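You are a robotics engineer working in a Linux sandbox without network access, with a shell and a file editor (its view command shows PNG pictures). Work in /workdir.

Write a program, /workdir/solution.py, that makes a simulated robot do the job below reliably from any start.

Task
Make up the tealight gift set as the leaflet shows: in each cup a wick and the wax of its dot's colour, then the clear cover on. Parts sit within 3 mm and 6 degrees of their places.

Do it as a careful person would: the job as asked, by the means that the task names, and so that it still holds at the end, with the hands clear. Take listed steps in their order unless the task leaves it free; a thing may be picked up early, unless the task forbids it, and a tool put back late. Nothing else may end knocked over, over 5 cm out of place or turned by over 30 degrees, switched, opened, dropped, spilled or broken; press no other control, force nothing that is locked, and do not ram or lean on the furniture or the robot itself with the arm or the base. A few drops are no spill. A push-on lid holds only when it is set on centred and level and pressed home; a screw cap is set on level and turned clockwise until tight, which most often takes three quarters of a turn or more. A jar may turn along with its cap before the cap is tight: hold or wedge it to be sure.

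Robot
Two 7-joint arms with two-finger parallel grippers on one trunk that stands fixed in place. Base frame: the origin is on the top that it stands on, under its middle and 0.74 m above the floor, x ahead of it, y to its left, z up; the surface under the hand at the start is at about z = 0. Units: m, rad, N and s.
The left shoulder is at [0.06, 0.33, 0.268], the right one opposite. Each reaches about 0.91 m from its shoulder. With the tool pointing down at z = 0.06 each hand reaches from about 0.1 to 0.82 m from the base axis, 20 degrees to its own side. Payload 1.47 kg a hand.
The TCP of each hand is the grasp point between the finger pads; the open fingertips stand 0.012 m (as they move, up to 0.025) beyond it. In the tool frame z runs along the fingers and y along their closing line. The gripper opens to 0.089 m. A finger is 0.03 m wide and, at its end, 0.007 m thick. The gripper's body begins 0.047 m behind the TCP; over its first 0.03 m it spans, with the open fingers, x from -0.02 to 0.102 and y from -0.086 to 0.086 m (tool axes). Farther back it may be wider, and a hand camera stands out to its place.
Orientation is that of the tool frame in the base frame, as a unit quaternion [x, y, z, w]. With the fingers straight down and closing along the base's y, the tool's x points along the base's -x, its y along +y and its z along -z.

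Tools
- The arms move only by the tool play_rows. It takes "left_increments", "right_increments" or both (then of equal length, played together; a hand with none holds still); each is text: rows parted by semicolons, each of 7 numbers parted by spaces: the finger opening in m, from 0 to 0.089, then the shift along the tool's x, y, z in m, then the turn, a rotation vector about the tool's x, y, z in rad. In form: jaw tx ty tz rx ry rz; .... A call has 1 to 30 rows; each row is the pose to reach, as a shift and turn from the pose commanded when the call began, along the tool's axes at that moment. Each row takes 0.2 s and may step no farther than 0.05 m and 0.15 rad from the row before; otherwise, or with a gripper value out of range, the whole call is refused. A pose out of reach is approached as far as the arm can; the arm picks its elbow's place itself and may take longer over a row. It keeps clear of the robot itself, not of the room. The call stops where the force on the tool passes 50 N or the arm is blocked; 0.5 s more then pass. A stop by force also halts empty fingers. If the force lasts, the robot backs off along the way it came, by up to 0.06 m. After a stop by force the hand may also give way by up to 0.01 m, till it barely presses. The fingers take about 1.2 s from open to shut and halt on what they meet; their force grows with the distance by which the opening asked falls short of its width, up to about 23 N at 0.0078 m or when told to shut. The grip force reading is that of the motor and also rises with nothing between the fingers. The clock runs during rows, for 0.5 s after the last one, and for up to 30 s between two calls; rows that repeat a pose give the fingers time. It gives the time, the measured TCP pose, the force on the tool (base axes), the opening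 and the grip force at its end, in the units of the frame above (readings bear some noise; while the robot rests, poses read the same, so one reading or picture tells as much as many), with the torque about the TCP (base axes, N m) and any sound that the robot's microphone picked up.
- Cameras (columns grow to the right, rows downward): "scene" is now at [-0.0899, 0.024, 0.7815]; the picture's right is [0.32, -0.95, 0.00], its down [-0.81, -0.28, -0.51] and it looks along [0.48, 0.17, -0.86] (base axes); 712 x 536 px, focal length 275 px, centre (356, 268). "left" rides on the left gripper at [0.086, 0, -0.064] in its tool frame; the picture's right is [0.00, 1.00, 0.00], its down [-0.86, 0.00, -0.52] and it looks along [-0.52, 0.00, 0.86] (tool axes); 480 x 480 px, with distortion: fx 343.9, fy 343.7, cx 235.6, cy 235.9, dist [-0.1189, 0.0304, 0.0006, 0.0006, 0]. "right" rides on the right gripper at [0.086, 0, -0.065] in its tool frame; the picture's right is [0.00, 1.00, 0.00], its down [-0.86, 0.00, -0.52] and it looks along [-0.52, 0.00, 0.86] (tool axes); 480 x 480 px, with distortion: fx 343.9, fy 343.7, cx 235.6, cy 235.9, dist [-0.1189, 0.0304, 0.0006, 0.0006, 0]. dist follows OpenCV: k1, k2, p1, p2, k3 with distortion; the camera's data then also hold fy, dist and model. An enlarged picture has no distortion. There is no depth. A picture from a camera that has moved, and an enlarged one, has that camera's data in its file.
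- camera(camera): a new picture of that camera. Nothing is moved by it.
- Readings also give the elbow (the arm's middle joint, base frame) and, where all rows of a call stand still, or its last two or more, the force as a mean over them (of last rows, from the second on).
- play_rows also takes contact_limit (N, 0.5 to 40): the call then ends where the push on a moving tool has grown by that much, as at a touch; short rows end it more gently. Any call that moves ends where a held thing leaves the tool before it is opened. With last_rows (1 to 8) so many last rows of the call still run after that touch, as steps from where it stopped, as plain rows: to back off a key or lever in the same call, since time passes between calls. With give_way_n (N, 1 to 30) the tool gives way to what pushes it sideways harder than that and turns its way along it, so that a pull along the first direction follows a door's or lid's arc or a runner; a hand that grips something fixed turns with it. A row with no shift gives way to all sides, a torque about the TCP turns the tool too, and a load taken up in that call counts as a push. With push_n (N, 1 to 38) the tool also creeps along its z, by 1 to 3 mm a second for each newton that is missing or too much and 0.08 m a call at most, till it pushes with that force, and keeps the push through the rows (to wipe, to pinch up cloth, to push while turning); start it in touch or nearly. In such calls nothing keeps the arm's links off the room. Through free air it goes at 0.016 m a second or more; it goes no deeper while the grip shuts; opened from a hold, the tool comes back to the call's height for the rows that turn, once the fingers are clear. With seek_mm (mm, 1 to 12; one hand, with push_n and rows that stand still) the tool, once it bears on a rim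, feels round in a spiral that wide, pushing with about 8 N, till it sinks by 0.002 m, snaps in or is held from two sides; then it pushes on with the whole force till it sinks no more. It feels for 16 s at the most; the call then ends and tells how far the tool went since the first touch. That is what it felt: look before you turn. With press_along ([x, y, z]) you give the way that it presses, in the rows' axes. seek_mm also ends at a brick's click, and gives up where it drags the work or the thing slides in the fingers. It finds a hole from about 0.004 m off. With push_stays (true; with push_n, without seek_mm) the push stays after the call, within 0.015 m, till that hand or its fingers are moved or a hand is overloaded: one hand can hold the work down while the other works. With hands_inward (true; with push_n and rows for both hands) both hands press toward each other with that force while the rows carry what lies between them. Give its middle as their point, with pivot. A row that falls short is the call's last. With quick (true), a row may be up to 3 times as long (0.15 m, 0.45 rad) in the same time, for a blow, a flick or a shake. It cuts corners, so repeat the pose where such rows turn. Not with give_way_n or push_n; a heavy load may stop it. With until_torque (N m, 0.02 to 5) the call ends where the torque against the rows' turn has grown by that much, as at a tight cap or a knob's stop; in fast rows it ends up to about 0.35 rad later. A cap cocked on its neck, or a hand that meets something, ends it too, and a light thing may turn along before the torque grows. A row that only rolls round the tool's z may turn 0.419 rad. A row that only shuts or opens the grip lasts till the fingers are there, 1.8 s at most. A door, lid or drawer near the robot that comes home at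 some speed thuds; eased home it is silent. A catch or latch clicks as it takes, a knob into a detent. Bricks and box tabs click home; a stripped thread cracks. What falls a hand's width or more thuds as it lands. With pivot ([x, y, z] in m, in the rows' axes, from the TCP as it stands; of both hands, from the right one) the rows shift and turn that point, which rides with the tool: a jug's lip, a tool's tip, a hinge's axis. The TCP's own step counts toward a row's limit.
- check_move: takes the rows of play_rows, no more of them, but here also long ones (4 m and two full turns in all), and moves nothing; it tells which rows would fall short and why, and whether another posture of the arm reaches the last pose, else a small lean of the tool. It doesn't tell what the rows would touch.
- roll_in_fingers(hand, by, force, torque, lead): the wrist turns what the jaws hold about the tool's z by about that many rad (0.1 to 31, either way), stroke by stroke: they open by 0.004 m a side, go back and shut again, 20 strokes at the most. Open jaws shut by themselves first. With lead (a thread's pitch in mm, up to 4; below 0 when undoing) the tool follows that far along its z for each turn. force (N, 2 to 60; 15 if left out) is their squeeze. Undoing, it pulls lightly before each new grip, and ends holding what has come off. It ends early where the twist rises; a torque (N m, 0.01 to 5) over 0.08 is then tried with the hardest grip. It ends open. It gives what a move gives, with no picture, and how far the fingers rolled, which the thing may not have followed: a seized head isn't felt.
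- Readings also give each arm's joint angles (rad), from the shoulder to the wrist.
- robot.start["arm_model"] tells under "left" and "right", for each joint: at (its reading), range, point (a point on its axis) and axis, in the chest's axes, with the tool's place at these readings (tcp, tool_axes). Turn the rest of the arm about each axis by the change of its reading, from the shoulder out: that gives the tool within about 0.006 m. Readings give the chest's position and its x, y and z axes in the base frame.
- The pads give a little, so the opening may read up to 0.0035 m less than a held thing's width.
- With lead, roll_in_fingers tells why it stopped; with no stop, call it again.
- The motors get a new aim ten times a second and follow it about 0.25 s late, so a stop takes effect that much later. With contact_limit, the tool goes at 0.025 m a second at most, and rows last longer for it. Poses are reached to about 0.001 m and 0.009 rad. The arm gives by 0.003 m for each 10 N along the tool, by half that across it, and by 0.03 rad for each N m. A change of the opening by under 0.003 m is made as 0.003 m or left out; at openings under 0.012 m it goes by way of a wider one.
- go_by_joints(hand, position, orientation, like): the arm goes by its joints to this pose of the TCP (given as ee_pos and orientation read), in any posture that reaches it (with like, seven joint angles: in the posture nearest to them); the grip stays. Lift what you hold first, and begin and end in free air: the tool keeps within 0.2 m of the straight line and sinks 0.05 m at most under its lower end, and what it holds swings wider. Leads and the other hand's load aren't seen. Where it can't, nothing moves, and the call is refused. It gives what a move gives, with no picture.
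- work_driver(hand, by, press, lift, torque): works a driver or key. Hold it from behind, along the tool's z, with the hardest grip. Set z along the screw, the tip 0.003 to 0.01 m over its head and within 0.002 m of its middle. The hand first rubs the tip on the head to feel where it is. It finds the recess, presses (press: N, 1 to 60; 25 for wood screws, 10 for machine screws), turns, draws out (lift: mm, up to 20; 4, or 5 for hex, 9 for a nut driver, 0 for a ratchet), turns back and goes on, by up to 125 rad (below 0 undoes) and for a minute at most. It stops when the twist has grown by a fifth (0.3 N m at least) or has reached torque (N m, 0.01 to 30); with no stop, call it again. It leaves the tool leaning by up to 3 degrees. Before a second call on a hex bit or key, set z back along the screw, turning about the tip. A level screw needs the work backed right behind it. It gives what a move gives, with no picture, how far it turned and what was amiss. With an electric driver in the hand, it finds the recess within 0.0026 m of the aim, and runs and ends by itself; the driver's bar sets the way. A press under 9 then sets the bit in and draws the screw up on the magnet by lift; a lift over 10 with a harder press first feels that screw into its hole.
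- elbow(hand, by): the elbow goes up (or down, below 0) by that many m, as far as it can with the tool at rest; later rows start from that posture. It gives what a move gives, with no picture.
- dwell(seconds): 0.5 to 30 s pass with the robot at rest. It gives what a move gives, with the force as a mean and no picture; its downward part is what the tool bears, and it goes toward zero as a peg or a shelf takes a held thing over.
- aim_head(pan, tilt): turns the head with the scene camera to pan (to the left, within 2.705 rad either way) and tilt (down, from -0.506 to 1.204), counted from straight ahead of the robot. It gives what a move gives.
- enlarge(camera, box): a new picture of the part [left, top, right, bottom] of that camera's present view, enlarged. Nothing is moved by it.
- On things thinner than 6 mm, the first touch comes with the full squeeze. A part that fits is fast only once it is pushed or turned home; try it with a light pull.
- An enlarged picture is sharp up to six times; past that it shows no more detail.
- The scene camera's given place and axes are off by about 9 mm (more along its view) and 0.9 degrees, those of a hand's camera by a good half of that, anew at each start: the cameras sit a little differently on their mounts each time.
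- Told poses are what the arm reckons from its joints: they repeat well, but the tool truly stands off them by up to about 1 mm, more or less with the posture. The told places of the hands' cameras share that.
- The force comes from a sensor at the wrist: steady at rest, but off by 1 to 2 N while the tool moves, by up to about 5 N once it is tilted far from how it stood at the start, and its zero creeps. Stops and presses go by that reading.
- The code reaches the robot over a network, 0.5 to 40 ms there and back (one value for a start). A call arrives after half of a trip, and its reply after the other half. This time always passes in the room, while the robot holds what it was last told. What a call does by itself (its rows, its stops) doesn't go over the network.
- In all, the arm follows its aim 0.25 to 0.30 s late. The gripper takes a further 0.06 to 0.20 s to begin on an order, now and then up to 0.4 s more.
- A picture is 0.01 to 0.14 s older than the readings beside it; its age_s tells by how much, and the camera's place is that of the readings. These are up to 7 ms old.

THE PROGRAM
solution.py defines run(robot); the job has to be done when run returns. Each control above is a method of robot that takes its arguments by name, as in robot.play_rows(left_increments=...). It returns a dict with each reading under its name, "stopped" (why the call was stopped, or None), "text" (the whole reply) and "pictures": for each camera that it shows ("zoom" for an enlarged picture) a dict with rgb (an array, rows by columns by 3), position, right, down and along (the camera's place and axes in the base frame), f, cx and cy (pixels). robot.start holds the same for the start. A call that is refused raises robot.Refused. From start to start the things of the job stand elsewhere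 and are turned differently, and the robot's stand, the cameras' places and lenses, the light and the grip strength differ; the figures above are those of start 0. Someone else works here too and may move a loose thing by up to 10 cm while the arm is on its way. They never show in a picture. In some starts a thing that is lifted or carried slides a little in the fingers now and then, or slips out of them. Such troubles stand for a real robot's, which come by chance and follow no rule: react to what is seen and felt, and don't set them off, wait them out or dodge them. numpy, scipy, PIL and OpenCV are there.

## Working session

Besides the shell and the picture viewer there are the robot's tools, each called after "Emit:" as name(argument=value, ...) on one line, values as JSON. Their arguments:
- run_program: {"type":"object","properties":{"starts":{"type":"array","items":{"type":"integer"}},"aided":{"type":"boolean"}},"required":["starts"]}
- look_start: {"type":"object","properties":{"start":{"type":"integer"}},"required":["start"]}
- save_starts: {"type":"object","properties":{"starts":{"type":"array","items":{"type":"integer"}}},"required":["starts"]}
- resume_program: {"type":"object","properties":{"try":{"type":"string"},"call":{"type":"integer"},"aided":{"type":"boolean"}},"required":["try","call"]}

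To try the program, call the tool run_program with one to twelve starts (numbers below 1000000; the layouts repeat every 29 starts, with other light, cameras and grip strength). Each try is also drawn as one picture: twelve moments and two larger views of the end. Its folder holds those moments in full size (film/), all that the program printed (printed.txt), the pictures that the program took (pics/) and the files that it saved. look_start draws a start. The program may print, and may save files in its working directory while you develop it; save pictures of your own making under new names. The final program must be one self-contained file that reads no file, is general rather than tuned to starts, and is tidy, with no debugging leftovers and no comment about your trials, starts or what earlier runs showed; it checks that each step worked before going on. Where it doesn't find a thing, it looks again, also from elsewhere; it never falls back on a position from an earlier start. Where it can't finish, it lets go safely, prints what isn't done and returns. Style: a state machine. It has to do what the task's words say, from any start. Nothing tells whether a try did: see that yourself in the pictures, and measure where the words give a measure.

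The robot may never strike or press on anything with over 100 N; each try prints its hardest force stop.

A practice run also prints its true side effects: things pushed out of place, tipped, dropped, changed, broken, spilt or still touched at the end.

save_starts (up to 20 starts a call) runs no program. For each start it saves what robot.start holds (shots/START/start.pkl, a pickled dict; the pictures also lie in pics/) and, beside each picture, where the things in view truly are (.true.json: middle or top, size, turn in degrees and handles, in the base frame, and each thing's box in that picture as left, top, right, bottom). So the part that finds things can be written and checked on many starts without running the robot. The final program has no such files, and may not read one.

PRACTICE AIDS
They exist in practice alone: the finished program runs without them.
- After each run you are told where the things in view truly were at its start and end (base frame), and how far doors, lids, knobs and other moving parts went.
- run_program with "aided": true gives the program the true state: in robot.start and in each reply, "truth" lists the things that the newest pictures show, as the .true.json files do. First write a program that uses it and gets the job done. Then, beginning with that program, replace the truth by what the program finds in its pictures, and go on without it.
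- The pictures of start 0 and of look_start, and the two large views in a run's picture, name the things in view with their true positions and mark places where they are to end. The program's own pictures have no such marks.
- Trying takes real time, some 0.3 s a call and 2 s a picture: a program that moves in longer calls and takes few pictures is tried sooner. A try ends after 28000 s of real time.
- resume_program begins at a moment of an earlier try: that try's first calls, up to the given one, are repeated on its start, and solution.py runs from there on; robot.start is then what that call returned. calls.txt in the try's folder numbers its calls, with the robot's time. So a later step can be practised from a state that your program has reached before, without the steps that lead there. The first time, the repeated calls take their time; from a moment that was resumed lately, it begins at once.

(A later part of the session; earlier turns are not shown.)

```bash
cd /workdir && cat src/f_wicks.py src/g_room.py src/k_arm.py
```

```text
# ---------------------------------------------------------------- finding wicks

def pale_detail(view, width):
    """What is paler than its surroundings and narrower than `width`, about 1 for a wick."""
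    return cv2.morphologyEx(view.paleness, cv2.MORPH_TOPHAT, round_kernel(width * view.table_scale)) * view.open


def wick_guesses(views, area, count, taken):
    """Standing, leaning or lying poses along which the views agree on a pale line; taken(points) rules places out."""
    step = 0.002
    cells = table_cells(area, step)
    free = ~taken(np.dstack([cells, np.full(cells.shape[:2], 0.015)]))
    lines = [cv2.GaussianBlur(np.tanh(np.maximum(pale_detail(view, 0.007) - 0.3, 0) * 2), (0, 0), 0.0007 * view.table_scale)
             for view in views]
    blots = [np.tanh(np.maximum(pale_detail(view, 0.02) - 0.7, 0)) for view in views]
    levels = np.arange(0.003, 0.045, 0.004)
    layers = [np.pad(np.sqrt(mosaic(views, lines, cells, z, free) + 0.01), 20) for z in levels]
    axes = np.concatenate([[np.eye(3)] * 2, tilted([0.7, 0.9, 1.15, 1.4], 32), tilted([1.73] * 2, 32)])
    heights = foot_height("wick", axes[:, 2, 2])
    heights[[1, *range(-32, 0)]] += BOARD_TOP
    best, which = np.zeros(free.shape), np.zeros(free.shape, int)
    for n, (axis, height) in enumerate(zip(axes[:, :, 2], heights)):
        score = 0
        for x, y, z in np.outer([0.008, 0.014, 0.02, 0.026, 0.032], axis) + UP * height:
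            layer = layers[np.abs(levels - z).argmin()]
            score = score + layer[20 + round(x / step):, 20 + round(y / step):][:len(best), :best.shape[1]] / 5
        if n < 2:
            score += 0.3 * mosaic(views, blots, cells, height + 0.001, free)
        which[score > best] = n
        best = np.maximum(best, score)
    guesses = []
    for _ in range(count):
        i, j = np.unravel_index((best * free).argmax(), best.shape)
        guesses.append(Part("wick", np.r_[cells[i, j], heights[which[i, j]]], axes[which[i, j]]))
        best[np.linalg.norm(cells - cells[i, j], axis=2) < 0.014] = 0
    return guesses


def wick_contrast(view, feet, axes, gap):
    """How wick-like poses look in a view, summed over the stem and the disc, and the weight of what is seen."""
    along = np.array([0.006, 0.011, 0.016, 0.021, 0.026, 0.031, 0.036, 0.042, 0.047, -0.009])
    points = feet[:, None] + along[:, None] * axes[:, None, :, 2]
    pixels, across = normals(view, points, axes[:, None, :, 2])
    scale = view.scale(feet[0])
    across *= (STEM_RADIUS + max(gap, 0.0012)) * scale
    change = sample(view.tones, pixels) - sample(view.tones, np.array([pixels + across, pixels - across]))
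    pale, shaded = (change @ PALENESS).min(0), (change @ [-3, -3, -3]).min(0)
    ridge = np.tanh(np.maximum(np.maximum(pale, shaded), -0.2) / 0.9)
    spread = np.linalg.norm(pixels[:, 6] - pixels[:, 0], axis=1) / scale / 0.03
    seen = view.shows(pixels) * np.clip(2 * spread - 0.3, 0.05, 1)[:, None]
    stem = (ridge * seen)[:, :7].sum(1) - (np.maximum(ridge, 0) * seen)[:, 7:].sum(1)

    rim, tangents = (v @ axes.transpose(0, 2, 1) for v in circle(UP * DISC_HEIGHT / 2, SIZES["wick"][0], 12))
    pixels, across = normals(view, feet[:, None] + rim, tangents)
    across *= gap * scale
    change = np.linalg.norm((sample(view.tones, pixels + across) - sample(view.tones, pixels - across)) * EDGE_GAIN, axis=2)
    shown = view.shows(pixels) * 0.4
    return stem + (np.tanh(change / 0.3) * shown).sum(1), seen[:, :7].sum(1) + shown.sum(1)


def fit_wick(views, guess):
    """The pose of a wick near a guess; a sure find scores over 0.6."""
    views = facing_views(views, guess.middle[:2])
    if not views:
        return guess

    def score(feet, axes, gap):
        contrast, seen = np.sum([wick_contrast(view, feet, axes, gap) for view in views], 0)
        return contrast / (np.maximum(seen, 18) + 1) - 40 * afloat("wick", feet, axes)

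    rounds = [(0.0018, 0.003, 0.15), (0.0016, 0.002, 0.1), (0.0012, 0.001, 0.05), (0.0008, 0.0006, 0.03), (0.0007, 0.0004, 0.02)]
    slanted = tilted([0.5, 0.7, 0.9, 1.1, 1.3, 1.5, 1.73], 32)
    starts = [resting("wick", guess.foot[:2], 0.009, 0.0015, np.eye(3)[None], 0),
              (guess.foot + np.outer(np.arange(-6, 6) * 0.002, guess.up), np.tile(guess.axes, (12, 1, 1))),
              *(resting("wick", (guess.foot + share * (guess.top - guess.foot))[:2], 0.003, 0.003, slanted, share)
                for share in (0, 0.6))]
    return max((climb("wick", score, feet, axes, rounds, 0.5) for feet, axes in starts), key=lambda part: part.score)


# ---------------------------------------------------------------- the cover and the things round the work

ROOM = np.array([[0.0, -0.44], [0.76, 1.0]])
BASKET, BASKET_RIM, BASKET_LOAD = (0.15, 0.115), 0.085, 0.15
LEAFLET, LEAFLET_TOP = (0.21, 0.0965), 0.265
OTHER_TOP = 0.045


def outside(*excess):
    """Distance from a solid, given by how far points lie beyond each of its bounds; negative inside."""
    return np.sqrt(sum(np.maximum(e, 0) ** 2 for e in excess)) + np.minimum(np.maximum.reduce(excess), 0)


def slab(pose, half_x, half_y, top):
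    """The distance function of a block that stands on the table."""
    def distance(points):
        u, v, z = np.moveaxis(local(pose, points), -1, 0)
        return outside(np.abs(u) - half_x, np.abs(v) - half_y, z - top)
    return distance


def heap(pose, half_x, half_y, wall, slope, top):
    """The distance function of a block whose top rises from its walls with a slope."""
    def distance(points):
        u, v, z = np.moveaxis(local(pose, points), -1, 0)
        u, v = np.abs(u) - half_x, np.abs(v) - half_y
        roof = (z - wall + slope * (np.maximum(u, v) if wall else v)) / np.hypot(1, slope)
        return np.maximum(outside(u, v, z - top), roof)
    return distance


def best_matches(image, cells, weights, reach, count):
    """Poses (x, y, yaw) where the pattern weights(u, v) best matches a map, for a pattern like after half a turn."""
    step = cells[1, 0, 0] - cells[0, 0, 0]
    offsets = table_cells(np.outer([-1, 1], [1, 1]) * (reach // step) * step + [[0], [1e-6]], step)
    yaws = np.arange(0, np.pi, step / reach)
    scores = np.array([cv2.filter2D(np.float32(image), -1, np.float32(weights(*np.moveaxis(
        offsets @ rot("z", yaw)[:2, :2], -1, 0))), borderType=cv2.BORDER_CONSTANT) for yaw in yaws])
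    best, poses = scores.max(0), []
    for _ in range(count):
        i, j = np.unravel_index(best.argmax(), best.shape)
        poses.append(np.r_[cells[i, j], yaws[scores[:, i, j].argmax()]])
        best[np.linalg.norm(cells - cells[i, j], axis=2) < reach / 3] = -np.inf
    return poses


def leaflet_weights(u, v):
    gap = outside(np.abs(u) - LEAFLET[0], np.abs(v) - LEAFLET[1])
    return -np.sign(gap) * (np.abs(gap) < 0.02)


def rim_weights(u, v):
    gap = outside(np.abs(u) - BASKET[0] + 0.025, np.abs(v) - BASKET[1] + 0.025) - 0.0235
    return np.exp(-(gap / 0.004) ** 2) - 0.4 * np.exp(-(gap / 0.01) ** 2)


def polish(score, pose, reach, steps=2):
    """Searches ever finer grids for the flat pose with the best score; returns both."""
    for _ in range(5):
        shifts = np.linspace(-reach, reach, 2 * steps + 1)
        poses = pose + grid(shifts, shifts, np.linspace(-3, 3, 5) * min(reach, 0.01))
        reach, steps = reach / 2, 2
        scores = score(poses)
        pose = poses[scores.argmax()]
    return scores.max(), pose


def all_placed(poses, points):
    return points @ rot("z", poses[:, 2]).transpose(0, 2, 1) + (poses * [1, 1, 0])[:, None]


def step_across(views, images, poses, inner, outer):
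    """For each pose, the mean fall of the images from inner points to outer ones, up to 1."""
    total, count = np.zeros((2, len(poses)))
    for view, image in zip(views, images):
        if not view.shows(view.project(placed(poses[0], inner))).any():
            continue
        a, b = (view.project(all_placed(poses, points)) for points in (inner, outer))
        seen = view.shows(a) & view.shows(b)
        total += (np.tanh(sample(image, a) - sample(image, b)) * seen).sum(1)
        count += seen.sum(1)
    return total / (count + len(inner) / 2)


def loop(half_x, half_y, z, grow, corner=0.0):
    """Points along a rectangle that is grown outward, without its corners."""
    x, y = np.linspace(corner - half_x, half_x - corner, 14), np.linspace(corner - half_y, half_y - corner, 10)
    return np.vstack([grid(x, [-half_y - grow, half_y + grow], [z]), grid([-half_x - grow, half_x + grow], y, [z])])


def fit_cover(views, pose, shift):
    """The cover near a flat pose, standing on a board, the table or the holder; a sure find scores over 0.6."""
    radius, height = SIZES["cover"]
    images = [view.warmth / -0.12 for view in views]
    fits = []
    for level in (0, BOARD_TOP, POCKET_FLOOR):
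        def points(grow):
            label = grid(np.array([-1, 1]) * (LABEL_HALF_LENGTH - grow), np.linspace(-0.02, 0.02, 10), [level + height])
            return np.vstack([loop(COVER_HALF_LENGTH, radius, level + height, grow, 0.004)[[*range(10), *range(18, 48)]], label])

        inner, outer = points(-0.0025), points(0.0025)
        score, found = polish(lambda poses: step_across(views, images, poses, inner, outer), pose, shift)
        fits.append(Part("cover", np.r_[found[:2], level], rot("z", found[2]), score))
    return max(fits, key=lambda part: part.score)


def cover_guesses(views, area, count):
    """Flat poses where the views show a warm label between two hazy halves."""
    def weights(u, v):
        body = outside(np.abs(u) - COVER_HALF_LENGTH, np.abs(v) - SIZES["cover"][0])
        label = (body < 0) & (np.abs(u) < LABEL_HALF_LENGTH)
        around = (body > 0.008) & (body < 0.02)
        halves = (body < 0) & ~label
        return 0.6 * label / label.sum() + 0.4 * around / around.sum() - halves / halves.sum()

    cells = table_cells(area, 0.004)
    wood = wood_tones(views)
    images = [np.where(np.abs(view.tint) < 0.15, np.clip(view.warmth - wood[0] - wood[1], -0.2, 0), -0.1) for view in views]
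    return best_matches(mosaic(views, images, cells, 0.052), cells, weights, 0.13, count)


def wood_tones(views):
    cells = table_cells(WORK_AREA, 0.01)
    return np.median(np.concatenate([flat[seen] for flat, seen in (flatten(v, v.tones, cells, 0) for v in views)]), 0)


def find_boards(views, wood):
    """The cork boards, as (pose, half length, half width)."""
    cells = table_cells(WORK_AREA)
    images = [np.sign(cv2.blur(view.warmth, (5, 5)) - wood[0] - wood[1] - 0.2) for view in views]
    cork = np.uint8(mosaic(views, images, cells, BOARD_TOP) > 0)
    count, labels = cv2.connectedComponents(cv2.morphologyEx(cork, cv2.MORPH_OPEN, round_kernel(0.016 / MAP_STEP)))
    boards = []
    for patch in (cells[labels == i] for i in range(1, count)):
        if len(patch) * MAP_STEP ** 2 > 0.004:
            middle, size, angle = cv2.minAreaRect(np.float32(patch * 1000))
            boards.append((np.r_[np.array(middle) / 1000, np.radians(angle)], *(np.array(size) / 2000 + MAP_STEP / 2)))
    return boards


def distance_to(part, points):
    radius, height = SIZES[part.kind]
    u, v, z = np.moveaxis((points - part.foot) @ part.axes, -1, 0)
    if part.kind == "cover":
        return outside(np.abs(u) - COVER_HALF_LENGTH, np.abs(v) - radius, np.abs(z - height / 2) - height / 2)
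    across = np.hypot(u, v)
    if part.kind == "wick":
        return np.minimum(outside(across - radius, np.abs(z - DISC_HEIGHT / 2) - DISC_HEIGHT / 2),
                          outside(across - STEM_RADIUS, np.abs(z - height / 2) - height / 2))
    return outside(across - radius, np.abs(z - height / 2) - height / 2)


def find_obstacles(views, wood, known):
    """Distance functions of the leaflet, the basket and whatever else hides the table but isn't known."""
    cells = table_cells(ROOM, 0.005)
    pale = [np.tanh((wood[0] + wood[1] - 0.09 - cv2.blur(view.warmth, (3, 3))) / 0.05) for view in views]
    grey = [np.where(view.hues < 0, image, 0) for view, image in zip(views, pale)]
    found = []

    def unexplained(images, z):
        points = np.dstack([cells, np.full(cells.shape[:2], 0.012)])
        free = np.min([distance(points) for distance in [known, *found]], 0) > 0.012
        return np.where(free, mosaic(views, images, cells, z), -1)

    def leaflet_score(poses):
        return step_across(views, grey, poses, loop(*LEAFLET, 0, -0.004), loop(*LEAFLET, 0, 0.004))

    def rim_score(poses):
        rim = loop(*BASKET, BASKET_RIM, -0.0015, 0.03)
        return sum(step_across(views, bright, poses, rim, loop(*BASKET, BASKET_RIM, grow, 0.03)) for grow in (-0.006, 0.003)) / 2

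    guess = best_matches(unexplained(grey, 0), cells, leaflet_weights, 0.26, 1)[0]
    score, pose = polish(leaflet_score, guess, 0.012, 3)
    if score > 0.2:
        found.append(heap(pose, *np.add(LEAFLET, 0.007), 0, LEAFLET_TOP / LEAFLET[1], LEAFLET_TOP + 0.01))
    bright = [view.paleness for view in views]
    ridges = [cv2.blur(np.tanh(pale_detail(view, 0.011)), (5, 5)) * (image > 0) for view, image in zip(views, grey)]
    guesses = best_matches(np.maximum(unexplained(ridges, BASKET_RIM), 0), cells, rim_weights, 0.2, 3)
    score, pose = max((polish(rim_score, guess, 0.006, 3) for guess in guesses), key=lambda fit: fit[0])
    if score > 0.2:
        found.append(heap(pose, *np.add(BASKET, 0.001), BASKET_RIM + 0.002, 1.3, BASKET_LOAD))
    rest = cv2.morphologyEx(np.uint8(unexplained(pale, 0.01) > 0.6), cv2.MORPH_OPEN, round_kernel(11))
    gaps = np.float32(ndimage.distance_transform_edt(1 - rest) * 0.005) if rest.any() else np.ones(rest.shape, np.float32)

    def others(points):
        index = np.clip((points[..., :2] - ROOM[0]) / 0.005, 0, np.array(gaps.shape) - 1)
        return outside(sample(gaps, index[..., ::-1]) - 0.005, points[..., 2] - OTHER_TOP)

    return found + [others]


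# ---------------------------------------------------------------- the arm

DOWN = np.diag([-1.0, 1.0, -1.0])
CAMERA_PLACE, CAMERA_AXIS = np.array([0.086, 0, -0.064]), unit(np.array([-0.52, 0, 0.86]))
WIDE_OPEN = 0.089


def pointing(yaw, lean=0.0):
    """Tool axes: straight down, leant about the closing line (camera side down if positive), turned."""
    return rot("z", yaw) @ rot("y", lean) @ DOWN


def fingertip(opening):
    """How far the fingertips stand beyond the TCP."""
    return np.interp(opening, [0, 0.02, 0.036, 0.045, 0.06, 0.089], [0.0255, 0.0265, 0.0259, 0.0248, 0.0222, 0.0133])


class Kinematics:
    """Closed-form model of a 7-joint arm with a ball shoulder, from the robot's own description."""

    def __init__(self, start, hand):
        model = start["arm_model"][hand]
        chest = np.array(start["chest axes"]).T
        points = np.array(model["point"] + [model["tcp"]]) @ chest.T + start["chest position"]
        axes = np.array(model["axis"]) @ chest.T
        for i, angle in enumerate(model["at"]):
            back = turn(-angle * unit(axes[i]))
            points[i + 1:] = (points[i + 1:] - points[i]) @ back.T + points[i]
            axes[i + 1:] = axes[i + 1:] @ back.T
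        self.shoulder = points[1]
        self.upper, self.fore, self.hand = np.diff(points[[1, 3, 5, 7]], axis=0) * [1, 0, 1]
        self.signs = np.sign(axes[:, 1] + axes[:, 2])
        self.limits = np.array(model["range"])

    def forward(self, joints):
        """TCP places, tool axes, elbows and wrists for rows of joint angles."""
        t = np.atleast_2d(joints) * self.signs
        upper = rot("z", t[:, 0]) @ rot("y", t[:, 1]) @ rot("z", t[:, 2])
        fore = upper @ rot("y", t[:, 3])
        hand = fore @ rot("z", t[:, 4]) @ rot("y", t[:, 5])
        elbow = self.shoulder + upper @ self.upper
        wrist = elbow + fore @ self.fore
        return wrist + hand @ self.hand, hand @ rot("z", t[:, 6] + np.pi), elbow, wrist

    def postures(self, place, axes):
        """Rows of joint angles that reach a pose, over the range of the last joint."""
        t7 = np.tile(np.linspace(-3, 3, 121), 2)
        hand = axes @ rot("z", -t7 - np.pi)
        reach = np.einsum("nji,nj->ni", hand, self.shoulder - place + hand @ self.hand)
        a, b = np.linalg.norm(self.upper), np.linalg.norm(self.fore)
        with np.errstate(invalid="ignore"):
            t4 = np.arccos(((reach ** 2).sum(1) - a * a - b * b) / (2 * a * b))
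            t4 += np.arctan2(self.upper[0], self.upper[2]) - np.arctan2(self.fore[0], self.fore[2])
            back = -(rot("y", -np.nan_to_num(t4)) @ self.upper + self.fore)
            t6 = np.repeat([1, -1], 121) * np.arccos(back[:, 2] / np.hypot(reach[:, 0], reach[:, 2]))
        t6 = wrap(t6 - np.arctan2(reach[:, 0], reach[:, 2]))
        real = np.isfinite(t4 + t6)
        if not real.any():
            return np.zeros((0, 7))
        t4, t6, t7, hand, reach, back = (v[real] for v in (t4, t6, t7, hand, reach, back))
        mid = np.einsum("nij,nj->ni", rot("y", t6), reach)
        t5 = wrap(np.arctan2(back[:, 1], back[:, 0]) - np.arctan2(mid[:, 1], mid[:, 0]))
        upper = hand @ rot("y", -t6) @ rot("z", -t5) @ rot("y", -t4)
        t1, t2 = np.arctan2(upper[:, 1, 2], upper[:, 0, 2]), np.arccos(np.clip(upper[:, 2, 2], -1, 1))
        t3 = np.arctan2(upper[:, 2, 1], -upper[:, 2, 0])
        q = np.vstack([np.c_[t1, t2, t3, t4, t5, t6, t7],
                       np.c_[wrap(t1 + np.pi), -t2, wrap(t3 + np.pi), t4, t5, t6, t7]]) * self.signs
        return q[((q > self.limits[:, 0] + 0.02) & (q < self.limits[:, 1] - 0.02)).all(1)]

    def strain(self, q):
        """How awkward postures are: twisted, or close to a joint's limit."""
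        room = np.minimum(q - self.limits[:, 0], self.limits[:, 1] - q)
        return q[:, 2] ** 2 + 0.5 * q[:, 4] ** 2 + 0.2 * q[:, 0] ** 2 + (0.03 / room).sum(1)

    def best(self, place, axes):
        """The easiest posture for a pose and its strain; (None, inf) if there is none."""
        q = self.postures(place, axes)
        if not len(q):
            return None, np.inf
        strain = self.strain(q)
        return q[strain.argmin()], strain.min()


class Arm:
    """One arm's readings and elementary moves; `offset` is how far its fingers stand off the told TCP."""

    def __init__(self, robot, hand):
        self.robot, self.hand, self.model = robot, hand, Kinematics(robot.start, hand)
        self.offset = np.zeros(3)
        self.read(robot.start)
        self.jaw = min(self.width, WIDE_OPEN)

    def read(self, reply):
        """Takes in a reply's readings; True if the move ran to its end."""
        self.axes = Rotation.from_quat(reply[f"{self.hand}_orientation"]).as_matrix()
        self.place = reply[f"{self.hand}_ee_pos"] + self.axes @ self.offset
        self.joints, self.width = np.array(reply[f"{self.hand}_joint angles"]), reply[f"{self.hand}_grip_width"]
        return not reply.get("stopped")

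    def play(self, rows, **options):
        text = ";".join(" ".join(f"{v:.6f}" for v in (self.jaw, *row)) for row in rows)
        return self.read(self.robot.play_rows(**{f"{self.hand}_increments": text}, **options))

    def glide(self, place, axes=None, step=0.025, **options):
        """Goes to a pose in a straight line."""
        shift = (place - self.place) @ self.axes
        twist = np.zeros(3) if axes is None else Rotation.from_matrix(self.axes.T @ axes).as_rotvec()
        count = int(min(max(np.linalg.norm(shift) / step, np.linalg.norm(twist) / 0.1), 28)) + 1
        return self.play(np.outer(np.r_[1:count + 1, count] / count, np.r_[shift, twist]), **options)

    def shift(self, by, **options):
        return self.glide(self.place + by, **options)

    def grip(self, opening):
        self.jaw = opening
        self.play(np.zeros((1, 6)))
        return self.play(np.zeros((2, 6)))

    def swing(self, joints, pose=None):
        """Goes to a posture by the joints."""
        place, axes = pose or [v[0] for v in self.model.forward(joints)[:2]]
        return self.read(self.robot.go_by_joints(
            hand=self.hand, position=(place - axes @ self.offset).tolist(), like=np.asarray(joints).tolist(),
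            orientation=Rotation.from_matrix(axes).as_quat().tolist()))
```

```bash
cd /workdir && cat src/l_plan.py
```

```text
# ---------------------------------------------------------------- the scene and its clearance

ROBOT_COLUMNS = ((0.06, 0.33, 0.07), (-0.02, 0.0, 0.08), (0.06, -0.33, 0.09))


def hand_spheres(opening):
    """Rows (x, y, z, radius) of spheres that enclose the hand, in the tool frame."""
    half, tip = opening / 2, fingertip(opening)
    side = np.vstack([
        grid([-0.0142, 0.0142], [half + 0.001, half + 0.006], [tip - 0.001], [0.0005]),
        grid(np.linspace(-0.0115, 0.0115, 5), [half + 0.0035], tip - np.arange(0.0036, 0.02, 0.005), [0.0036]),
        grid([-0.009, 0, 0.009], [half + 0.0065], tip - np.array([0.0255, 0.033, 0.0405]), [0.0065]),
        np.linspace([0, half + 0.013, tip - 0.05, 0.014], [0, half + 0.031, -0.066, 0.017], 4),
        [[0, half / 2 + 0.04, -0.082, 0.02], [0, 0.02, -0.067, 0.023], [0.075, 0.015, -0.09, 0.032],
         [0, 0.025, -0.11, 0.044], [-0.06, 0.015, -0.13, 0.032]]])
    middle = np.vstack([grid(np.linspace(0.03, 0.085, 4), [0], [-0.066], [0.022]), grid([0], [0], [-0.16, -0.2, -0.24], [0.052])])
    return np.vstack([side, side * [1, -1, 1, 1], middle])


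def part_spheres(part):
    """Spheres that enclose a part."""
    radius, height = SIZES[part.kind]
    along = np.linspace(-0.08, 0.08, 5) if part.kind == "cover" else np.zeros(1)
    return np.c_[part.middle + np.outer(along, part.axes[:, 0]), np.full(len(along), np.hypot(radius, height / 2))]


def hull_points(part):
    """Points whose hull holds a part, with a little to spare."""
    radius, height = SIZES[part.kind]
    if part.kind == "cover":
        points = grid(*(np.array([-1, 1]) * (half + 0.002) for half in (COVER_HALF_LENGTH, radius)), [0, height])
    else:
        points = np.vstack([circle(UP * z, radius + 0.002, 12)[0] for z in (-0.002, height)])
    return points @ part.axes.T + part.foot


def columns(points):
    return np.min([np.hypot(points[..., 0] - x, points[..., 1] - y) - radius for x, y, radius in ROBOT_COLUMNS], 0)


def unexplored(points):
    """What may stand on the table before it has been looked at."""
    return points[..., 2] - 0.17


@dataclass
class Scene:
    """What is known of the table. Seated parts are kept by their step, in the holder's frame."""
    holder: np.ndarray = None
    boards: list = field(default_factory=list)
    obstacles: list = field(default_factory=lambda: [unexplored])
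    loose: list = field(default_factory=list)
    seated: dict = field(default_factory=dict)

    def parts(self):
        return self.loose + [part.out_of(*frame_of(self.holder)) for part in self.seated.values()]

    def empty_pockets(self):
        return [i for i in range(4) if ("cup", i) not in self.seated]

    def to_holder(self, points):
        u, v, z = np.moveaxis(local(self.holder, points), -1, 0)
        return np.min([outside(np.abs(u) - half, np.maximum(low - v, v - high), z - top)
                       for (half, low, high), top in ((BASE_OUTLINE, DOT_TOP), (PLATFORM_OUTLINE, PLATFORM_TOP))], 0)

    def to_ground(self, points):
        return np.min([points[..., 2]] + [slab(*board, BOARD_TOP)(points) for board in self.boards], 0)

    def known(self, without=None):
        """Distance functions of the robot's stand, the holder and the parts."""
        parts = [partial(distance_to, part) for part in self.parts() if part is not without]
        return [columns] + parts + ([] if self.holder is None else [self.to_holder])

    def crowding(self, spheres, places, axes, scale, without=None):
        """For each pose of the tool, a cost that is 1 for each thing touched and soars beyond that."""
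        centres = spheres[:, :3] @ axes.transpose(0, 2, 1) + places[:, None]
        middle = centres.mean(1)
        extent = np.linalg.norm(centres - middle[:, None], axis=2).max(initial=0) + spheres[:, 3].max() + 5 * scale
        cost = np.zeros(len(places))
        for solid in [self.to_ground] + self.obstacles + self.known(without):
            near = solid(middle) < extent
            if near.any():
                gap = (solid(centres[near]) - spheres[:, 3]).min(1)
                cost[near] += np.exp(-np.maximum(gap, 0) / scale) + 2000 * np.maximum(-gap, 0)
        return cost

    def free_spots(self):
        """A few roomy, level places within easy reach, as rows (x, y, z); those on a board come first."""
        cells = table_cells(np.array([[0.24, -0.12], [0.46, 0.62]]))
        low, high = (np.dstack([cells, np.full(cells.shape[:2], z)]) for z in (-1.0, 0.03))
        inside = np.max([np.full(cells.shape[:2], -1.0)] + [-slab(*board, BOARD_TOP)(low) for board in self.boards], 0)
        room = np.min([solid(high) for solid in self.obstacles + self.known()], 0)
        merit = np.minimum(room, 0.1) + 0.02 * (inside > 0) + 0.1 * np.minimum(np.abs(inside), 0.06)
        spots = np.reshape(peaks(merit * (np.abs(inside) > 0.025), cells, 0.05, 0.04, 6), (-1, 2))
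        return np.c_[spots, BOARD_TOP * (self.to_ground(np.c_[spots, np.full(len(spots), 0.005)]) < 0)]


# ---------------------------------------------------------------- planning

PINCH_WIDTH = {"cup": 0.0403, "wick": 0.0023, "cover": 0.053, **dict.fromkeys(WAXES, 0.0357)}
APPROACH, SEAT_SLACK = 0.05, 0.003
MOST_LEAN, MOST_SEAT_LEAN, MOST_COST = 1.2, 0.55, 9.0
RELAY_COST, LYING_WICK = 1.5, 1.73


def approach_opening(kind):
    return PINCH_WIDTH[kind] + 0.012


def release_opening(kind):
    return max(PINCH_WIDTH[kind] + 0.005, 0.012)


def grips(kind):
    """Ways to hold a part, as its poses in the tool frame with their cost as score, cheapest first.

    A grip pinches the part's axis at some depth under its top, at some inset from the fingertips
    and some offset across the pads, with the part leant in the pads' plane.
    """
    depths, insets, offsets, leans = [0.006, 0.003, 0.0095], [0.004], [0, -0.007, 0.007], np.arange(-11, 12) * 0.15
    if kind == "wick":
        depths, insets, offsets = np.arange(0.008, 0.029, 0.004), [0.004, 0.0025], [0, -0.006, 0.006, -0.012, 0.012]
        leans = np.arange(-13, 14) * 0.15
    elif kind == "cover":
        depths, offsets, leans = [0.016], [0], np.arange(-3, 4) * 0.15
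    radius, height = SIZES[kind]
    tip, found = fingertip(PINCH_WIDTH[kind]), []
    for lean, axes in zip(leans, pointing(0, leans).transpose(0, 2, 1)):
        for depth, inset, offset in product(depths, insets, offsets):
            foot = [offset, 0, tip - inset] - axes[:, 2] * (height - depth)
            disc = foot + axes[:, 2] * DISC_HEIGHT + np.outer([-radius, 0, radius], axes[:, 0])
            if kind != "wick" or outside(np.abs(disc[:, 0]) - 0.015, disc[:, 2] - tip).min() > 0.002:
                cost = 0.6 * abs(lean) + 30 * abs(offset) + 25 * abs(depth - depths[0]) + 300 * (insets[0] - inset)
                found.append(Part(kind, foot, axes, cost))
    return sorted(found, key=lambda grip: grip.score)


def spun(part):
    """Feet and axes of the poses that are the same as a part's; in the first its y is level."""
    if part.kind == "cover":
        axes = part.axes @ rot("z", np.array([0, np.pi]))
    else:
        spins = np.linspace(0, 2 * np.pi, 24, endpoint=False)
        axes = rot("z", np.arctan2(part.up[1], part.up[0])) @ rot("y", part.tilt) @ rot("z", spins)
    return np.tile(part.foot, (len(axes), 1)), axes


@dataclass
class Pose:
    """A pose of the tool, a posture that reaches it, and the cost of choosing it."""
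    place: np.ndarray
    axes: np.ndarray
    joints: np.ndarray = None
    cost: float = np.inf


class Planner:
    """Chooses grips, viewpoints and routes. Poses that led to a setback are shunned afterwards."""

    def __init__(self, model, scene):
        self.model, self.scene, self.shunned = model, scene, []

    def forearm_cost(self, joints):
        _, _, elbows, wrists = self.model.forward(joints)
        points = np.linspace(wrists, elbows, 6, axis=1)
        gaps = np.min([solid(points) for solid in self.scene.obstacles], 0).min(1) - 0.06
        return np.exp(-np.maximum(gaps, 0) / 0.015) + 500 * np.maximum(-gaps, 0)

    def easiest(self, places, axes, costs, bound=MOST_COST):
        """The cheapest of some poses once the arm's strain is added; its cost is infinite if none will do."""
        best = Pose(None, None)
        for pose in self.shunned:
            costs = costs + 1.5 * np.exp(-((places - pose.place) ** 2).sum(1) / 0.03 ** 2 - ((axes - pose.axes) ** 2).sum((1, 2)) / 0.3)
        for i in np.argsort(costs):
            if costs[i] >= min(bound, best.cost):
                break
            joints, strain = self.model.best(places[i], axes[i])
            cost = costs[i] + 0.1 * strain
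            if cost < min(bound, best.cost):
                cost += self.forearm_cost(joints)[0]
            if cost < min(bound, best.cost):
                best = Pose(places[i], axes[i], joints, cost)
        return best

    def holding(self, feet, axes, grip, spheres, without=None):
        """Places, axes and costs of the tool poses that hold a part, with this grip, at each of its poses."""
        tools = axes @ grip.axes.T
        places = feet - tools @ grip.foot
        lean = np.arccos(np.clip(-tools[:, 2, 2], -1, 1))
        costs, usable = np.full(len(feet), np.inf), lean < MOST_LEAN
        costs[usable] = 0.7 * lean[usable] ** 2 + self.scene.crowding(spheres, places[usable], tools[usable], 0.004, without)
        return places, tools, costs

    def seating(self, seat, grip, bound=MOST_COST):
        """The tool's pose that sets a held part on its seat."""
        if np.arccos(np.clip(-grip.up[2], -1, 1)) > MOST_SEAT_LEAN:
            return Pose(None, None)
        feet, axes = spun(seat)
        places, tools, costs = self.holding(feet + UP * SEAT_SLACK, axes, grip, hand_spheres(release_opening(grip.kind)))
        facing_off = tools[:, :, 0] @ (placed(self.scene.holder, np.zeros(3)) - seat.foot) * -3
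        return self.easiest(places - UP * SEAT_SLACK, tools, costs + np.maximum(facing_off, 0), bound)

    def setting_down(self, spots, grip, bound=MOST_COST):
        """The tool's pose that leaves a held part on a free spot: so that it stands up, or else lying with room round it."""
        safe = {"wick": 0.42, "cover": 0.0}.get(grip.kind, 0.7)
        lying = {"wick": LYING_WICK, "cover": 0.0}.get(grip.kind, np.pi / 2)
        tilts = np.unique(np.r_[np.linspace(-safe, safe, 7), -lying, lying])
        spot, yaw, tilt = grid(range(len(spots)), np.linspace(0, 2 * np.pi, 12, endpoint=False), tilts).T
        axes = rot("z", yaw) @ rot("y", tilt)
        feet = spots[spot.astype(int)] - axes[:, :, 2] * SIZES[grip.kind][1] / 2
        feet[:, 2] = spots[spot.astype(int), 2] + foot_height(grip.kind, np.cos(tilt)) + 0.001
        places, tools, costs = self.holding(feet, axes, grip, hand_spheres(release_opening(grip.kind)))
        costs += 0.05 * spot + np.where(np.abs(tilt) > safe, 3.0, 0.6 * (tilt / max(safe, 0.1)) ** 2)
        return self.easiest(places - UP * 0.001, tools, costs, bound)

    def picking(self, part, seat):
        """The tool's pose that takes a part such that it can go on to its seat, if need be by way of a free spot."""
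        hand = hand_spheres(approach_opening(part.kind))
        spheres, poses, spots = np.vstack([hand, hand - [0, 0, APPROACH, 0]]), spun(part), self.scene.free_spots()
        best, bound = Pose(None, None), 2 * MOST_COST
        for grip in grips(part.kind):
            left = bound - grip.score
            pose = self.easiest(*self.holding(*poses, grip, spheres, part), min(left, MOST_COST))
            if pose.cost < left:
                left = min(left - pose.cost, MOST_COST)
                onward = self.seating(seat, grip, left).cost
                if not np.isfinite(onward) and left > RELAY_COST and (part.tilt > 0.1 or not np.isfinite(best.cost)):
                    onward = RELAY_COST + self.setting_down(spots, grip, left - RELAY_COST).cost + MOST_COST / 2 * (part.tilt < 0.1)
                if grip.score + pose.cost + onward < bound:
                    best, bound = pose, grip.score + pose.cost + onward
        return best

    def viewpoint(self, point, spheres, now, earlier=(), distance=0.2, yaws=None, leans=(0.0, 0.3)):
        """A pose from which the camera sees a point, and from another side than the earlier views did."""
        yaws = np.linspace(0, 2 * np.pi, 12, endpoint=False) if yaws is None else yaws
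        yaw, lean, back, aside, ahead = grid(yaws, leans, [0, 0.04, 0.09], [0, -0.05, 0.05], [0, 0.04]).T
        axes = pointing(yaw, lean)
        sights = np.einsum("nij,nj->ni", axes, np.outer(distance + back, CAMERA_AXIS) + np.c_[ahead, aside, 0 * back])
        places = point - sights - axes @ CAMERA_PLACE
        costs = 6 * back + 4 * np.abs(aside) + 4 * ahead + 0.03 * ((axes - now.axes) ** 2).sum((1, 2))
        costs += 2 * self.scene.crowding(spheres, places, axes, 0.015)
        line = point - unit(sights)[:, None] * np.linspace(0.04, 0.16, 9)[:, None]
        costs += 3 * (np.min([solid(line) for solid in self.scene.obstacles + [columns]], 0).min(1) < 0.008)
        for view in earlier:
            costs += 3 * np.maximum(1 - np.arccos(np.clip(unit(sights) @ unit(point - view.place), -1, 1)) / 0.8, 0) ** 2
        return self.easiest(places, axes, costs)

    def beside(self, pose, shift):
        """A pose shifted, in the posture nearest to its own; the pose itself if that is out of reach."""
        options = self.model.postures(pose.place + shift, pose.axes)
        if not len(options):
            return pose
        return replace(pose, place=pose.place + shift, joints=options[((options - pose.joints) ** 2).sum(1).argmin()])

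    def route(self, start, goal, spheres):
        """The postures to pass through between two poses: straight, or higher up, or over the middle of the table."""
        def cost(route):
            steps = np.vstack([np.linspace(a, b, int(np.abs(b - a).max() / 0.05) + 3) for a, b in zip(route, route[1:])])
            crowding = self.scene.crowding(spheres, *self.model.forward(steps)[:2], 0.012) + self.forearm_cost(steps)
            return np.sum(crowding[1:] * np.abs(np.diff(steps, axis=0)).max(1)) * 10 + crowding.max() + 0.3 * len(route)

        routes = []
        for height in (0, 0.14, 0.19, 0.25, 0.32):
            ends = [self.beside(pose, UP * (height - pose.place[2])).joints if height > pose.place[2] + 0.01 else None
                    for pose in (start, goal)]
            middle = np.array([0.32, np.clip((start.place[1] + goal.place[1]) / 2, -0.1, 0.6), max(height, 0.25)])
            home = np.r_[self.model.best(middle, pointing(np.pi))[0][:6], (start.joints[6] + goal.joints[6]) / 2]
            for way in ([ends[0], ends[1]], [ends[0], home, ends[1]]):
                routes.append([start.joints, *(q for q in way if q is not None), goal.joints])
        route = min(routes, key=cost)
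        legs = [np.linspace(a, b, int(np.abs(b - a)[:6].max()) + 2)[1:] for a, b in zip(route, route[1:])]
        return np.vstack(legs)[:-1]
```

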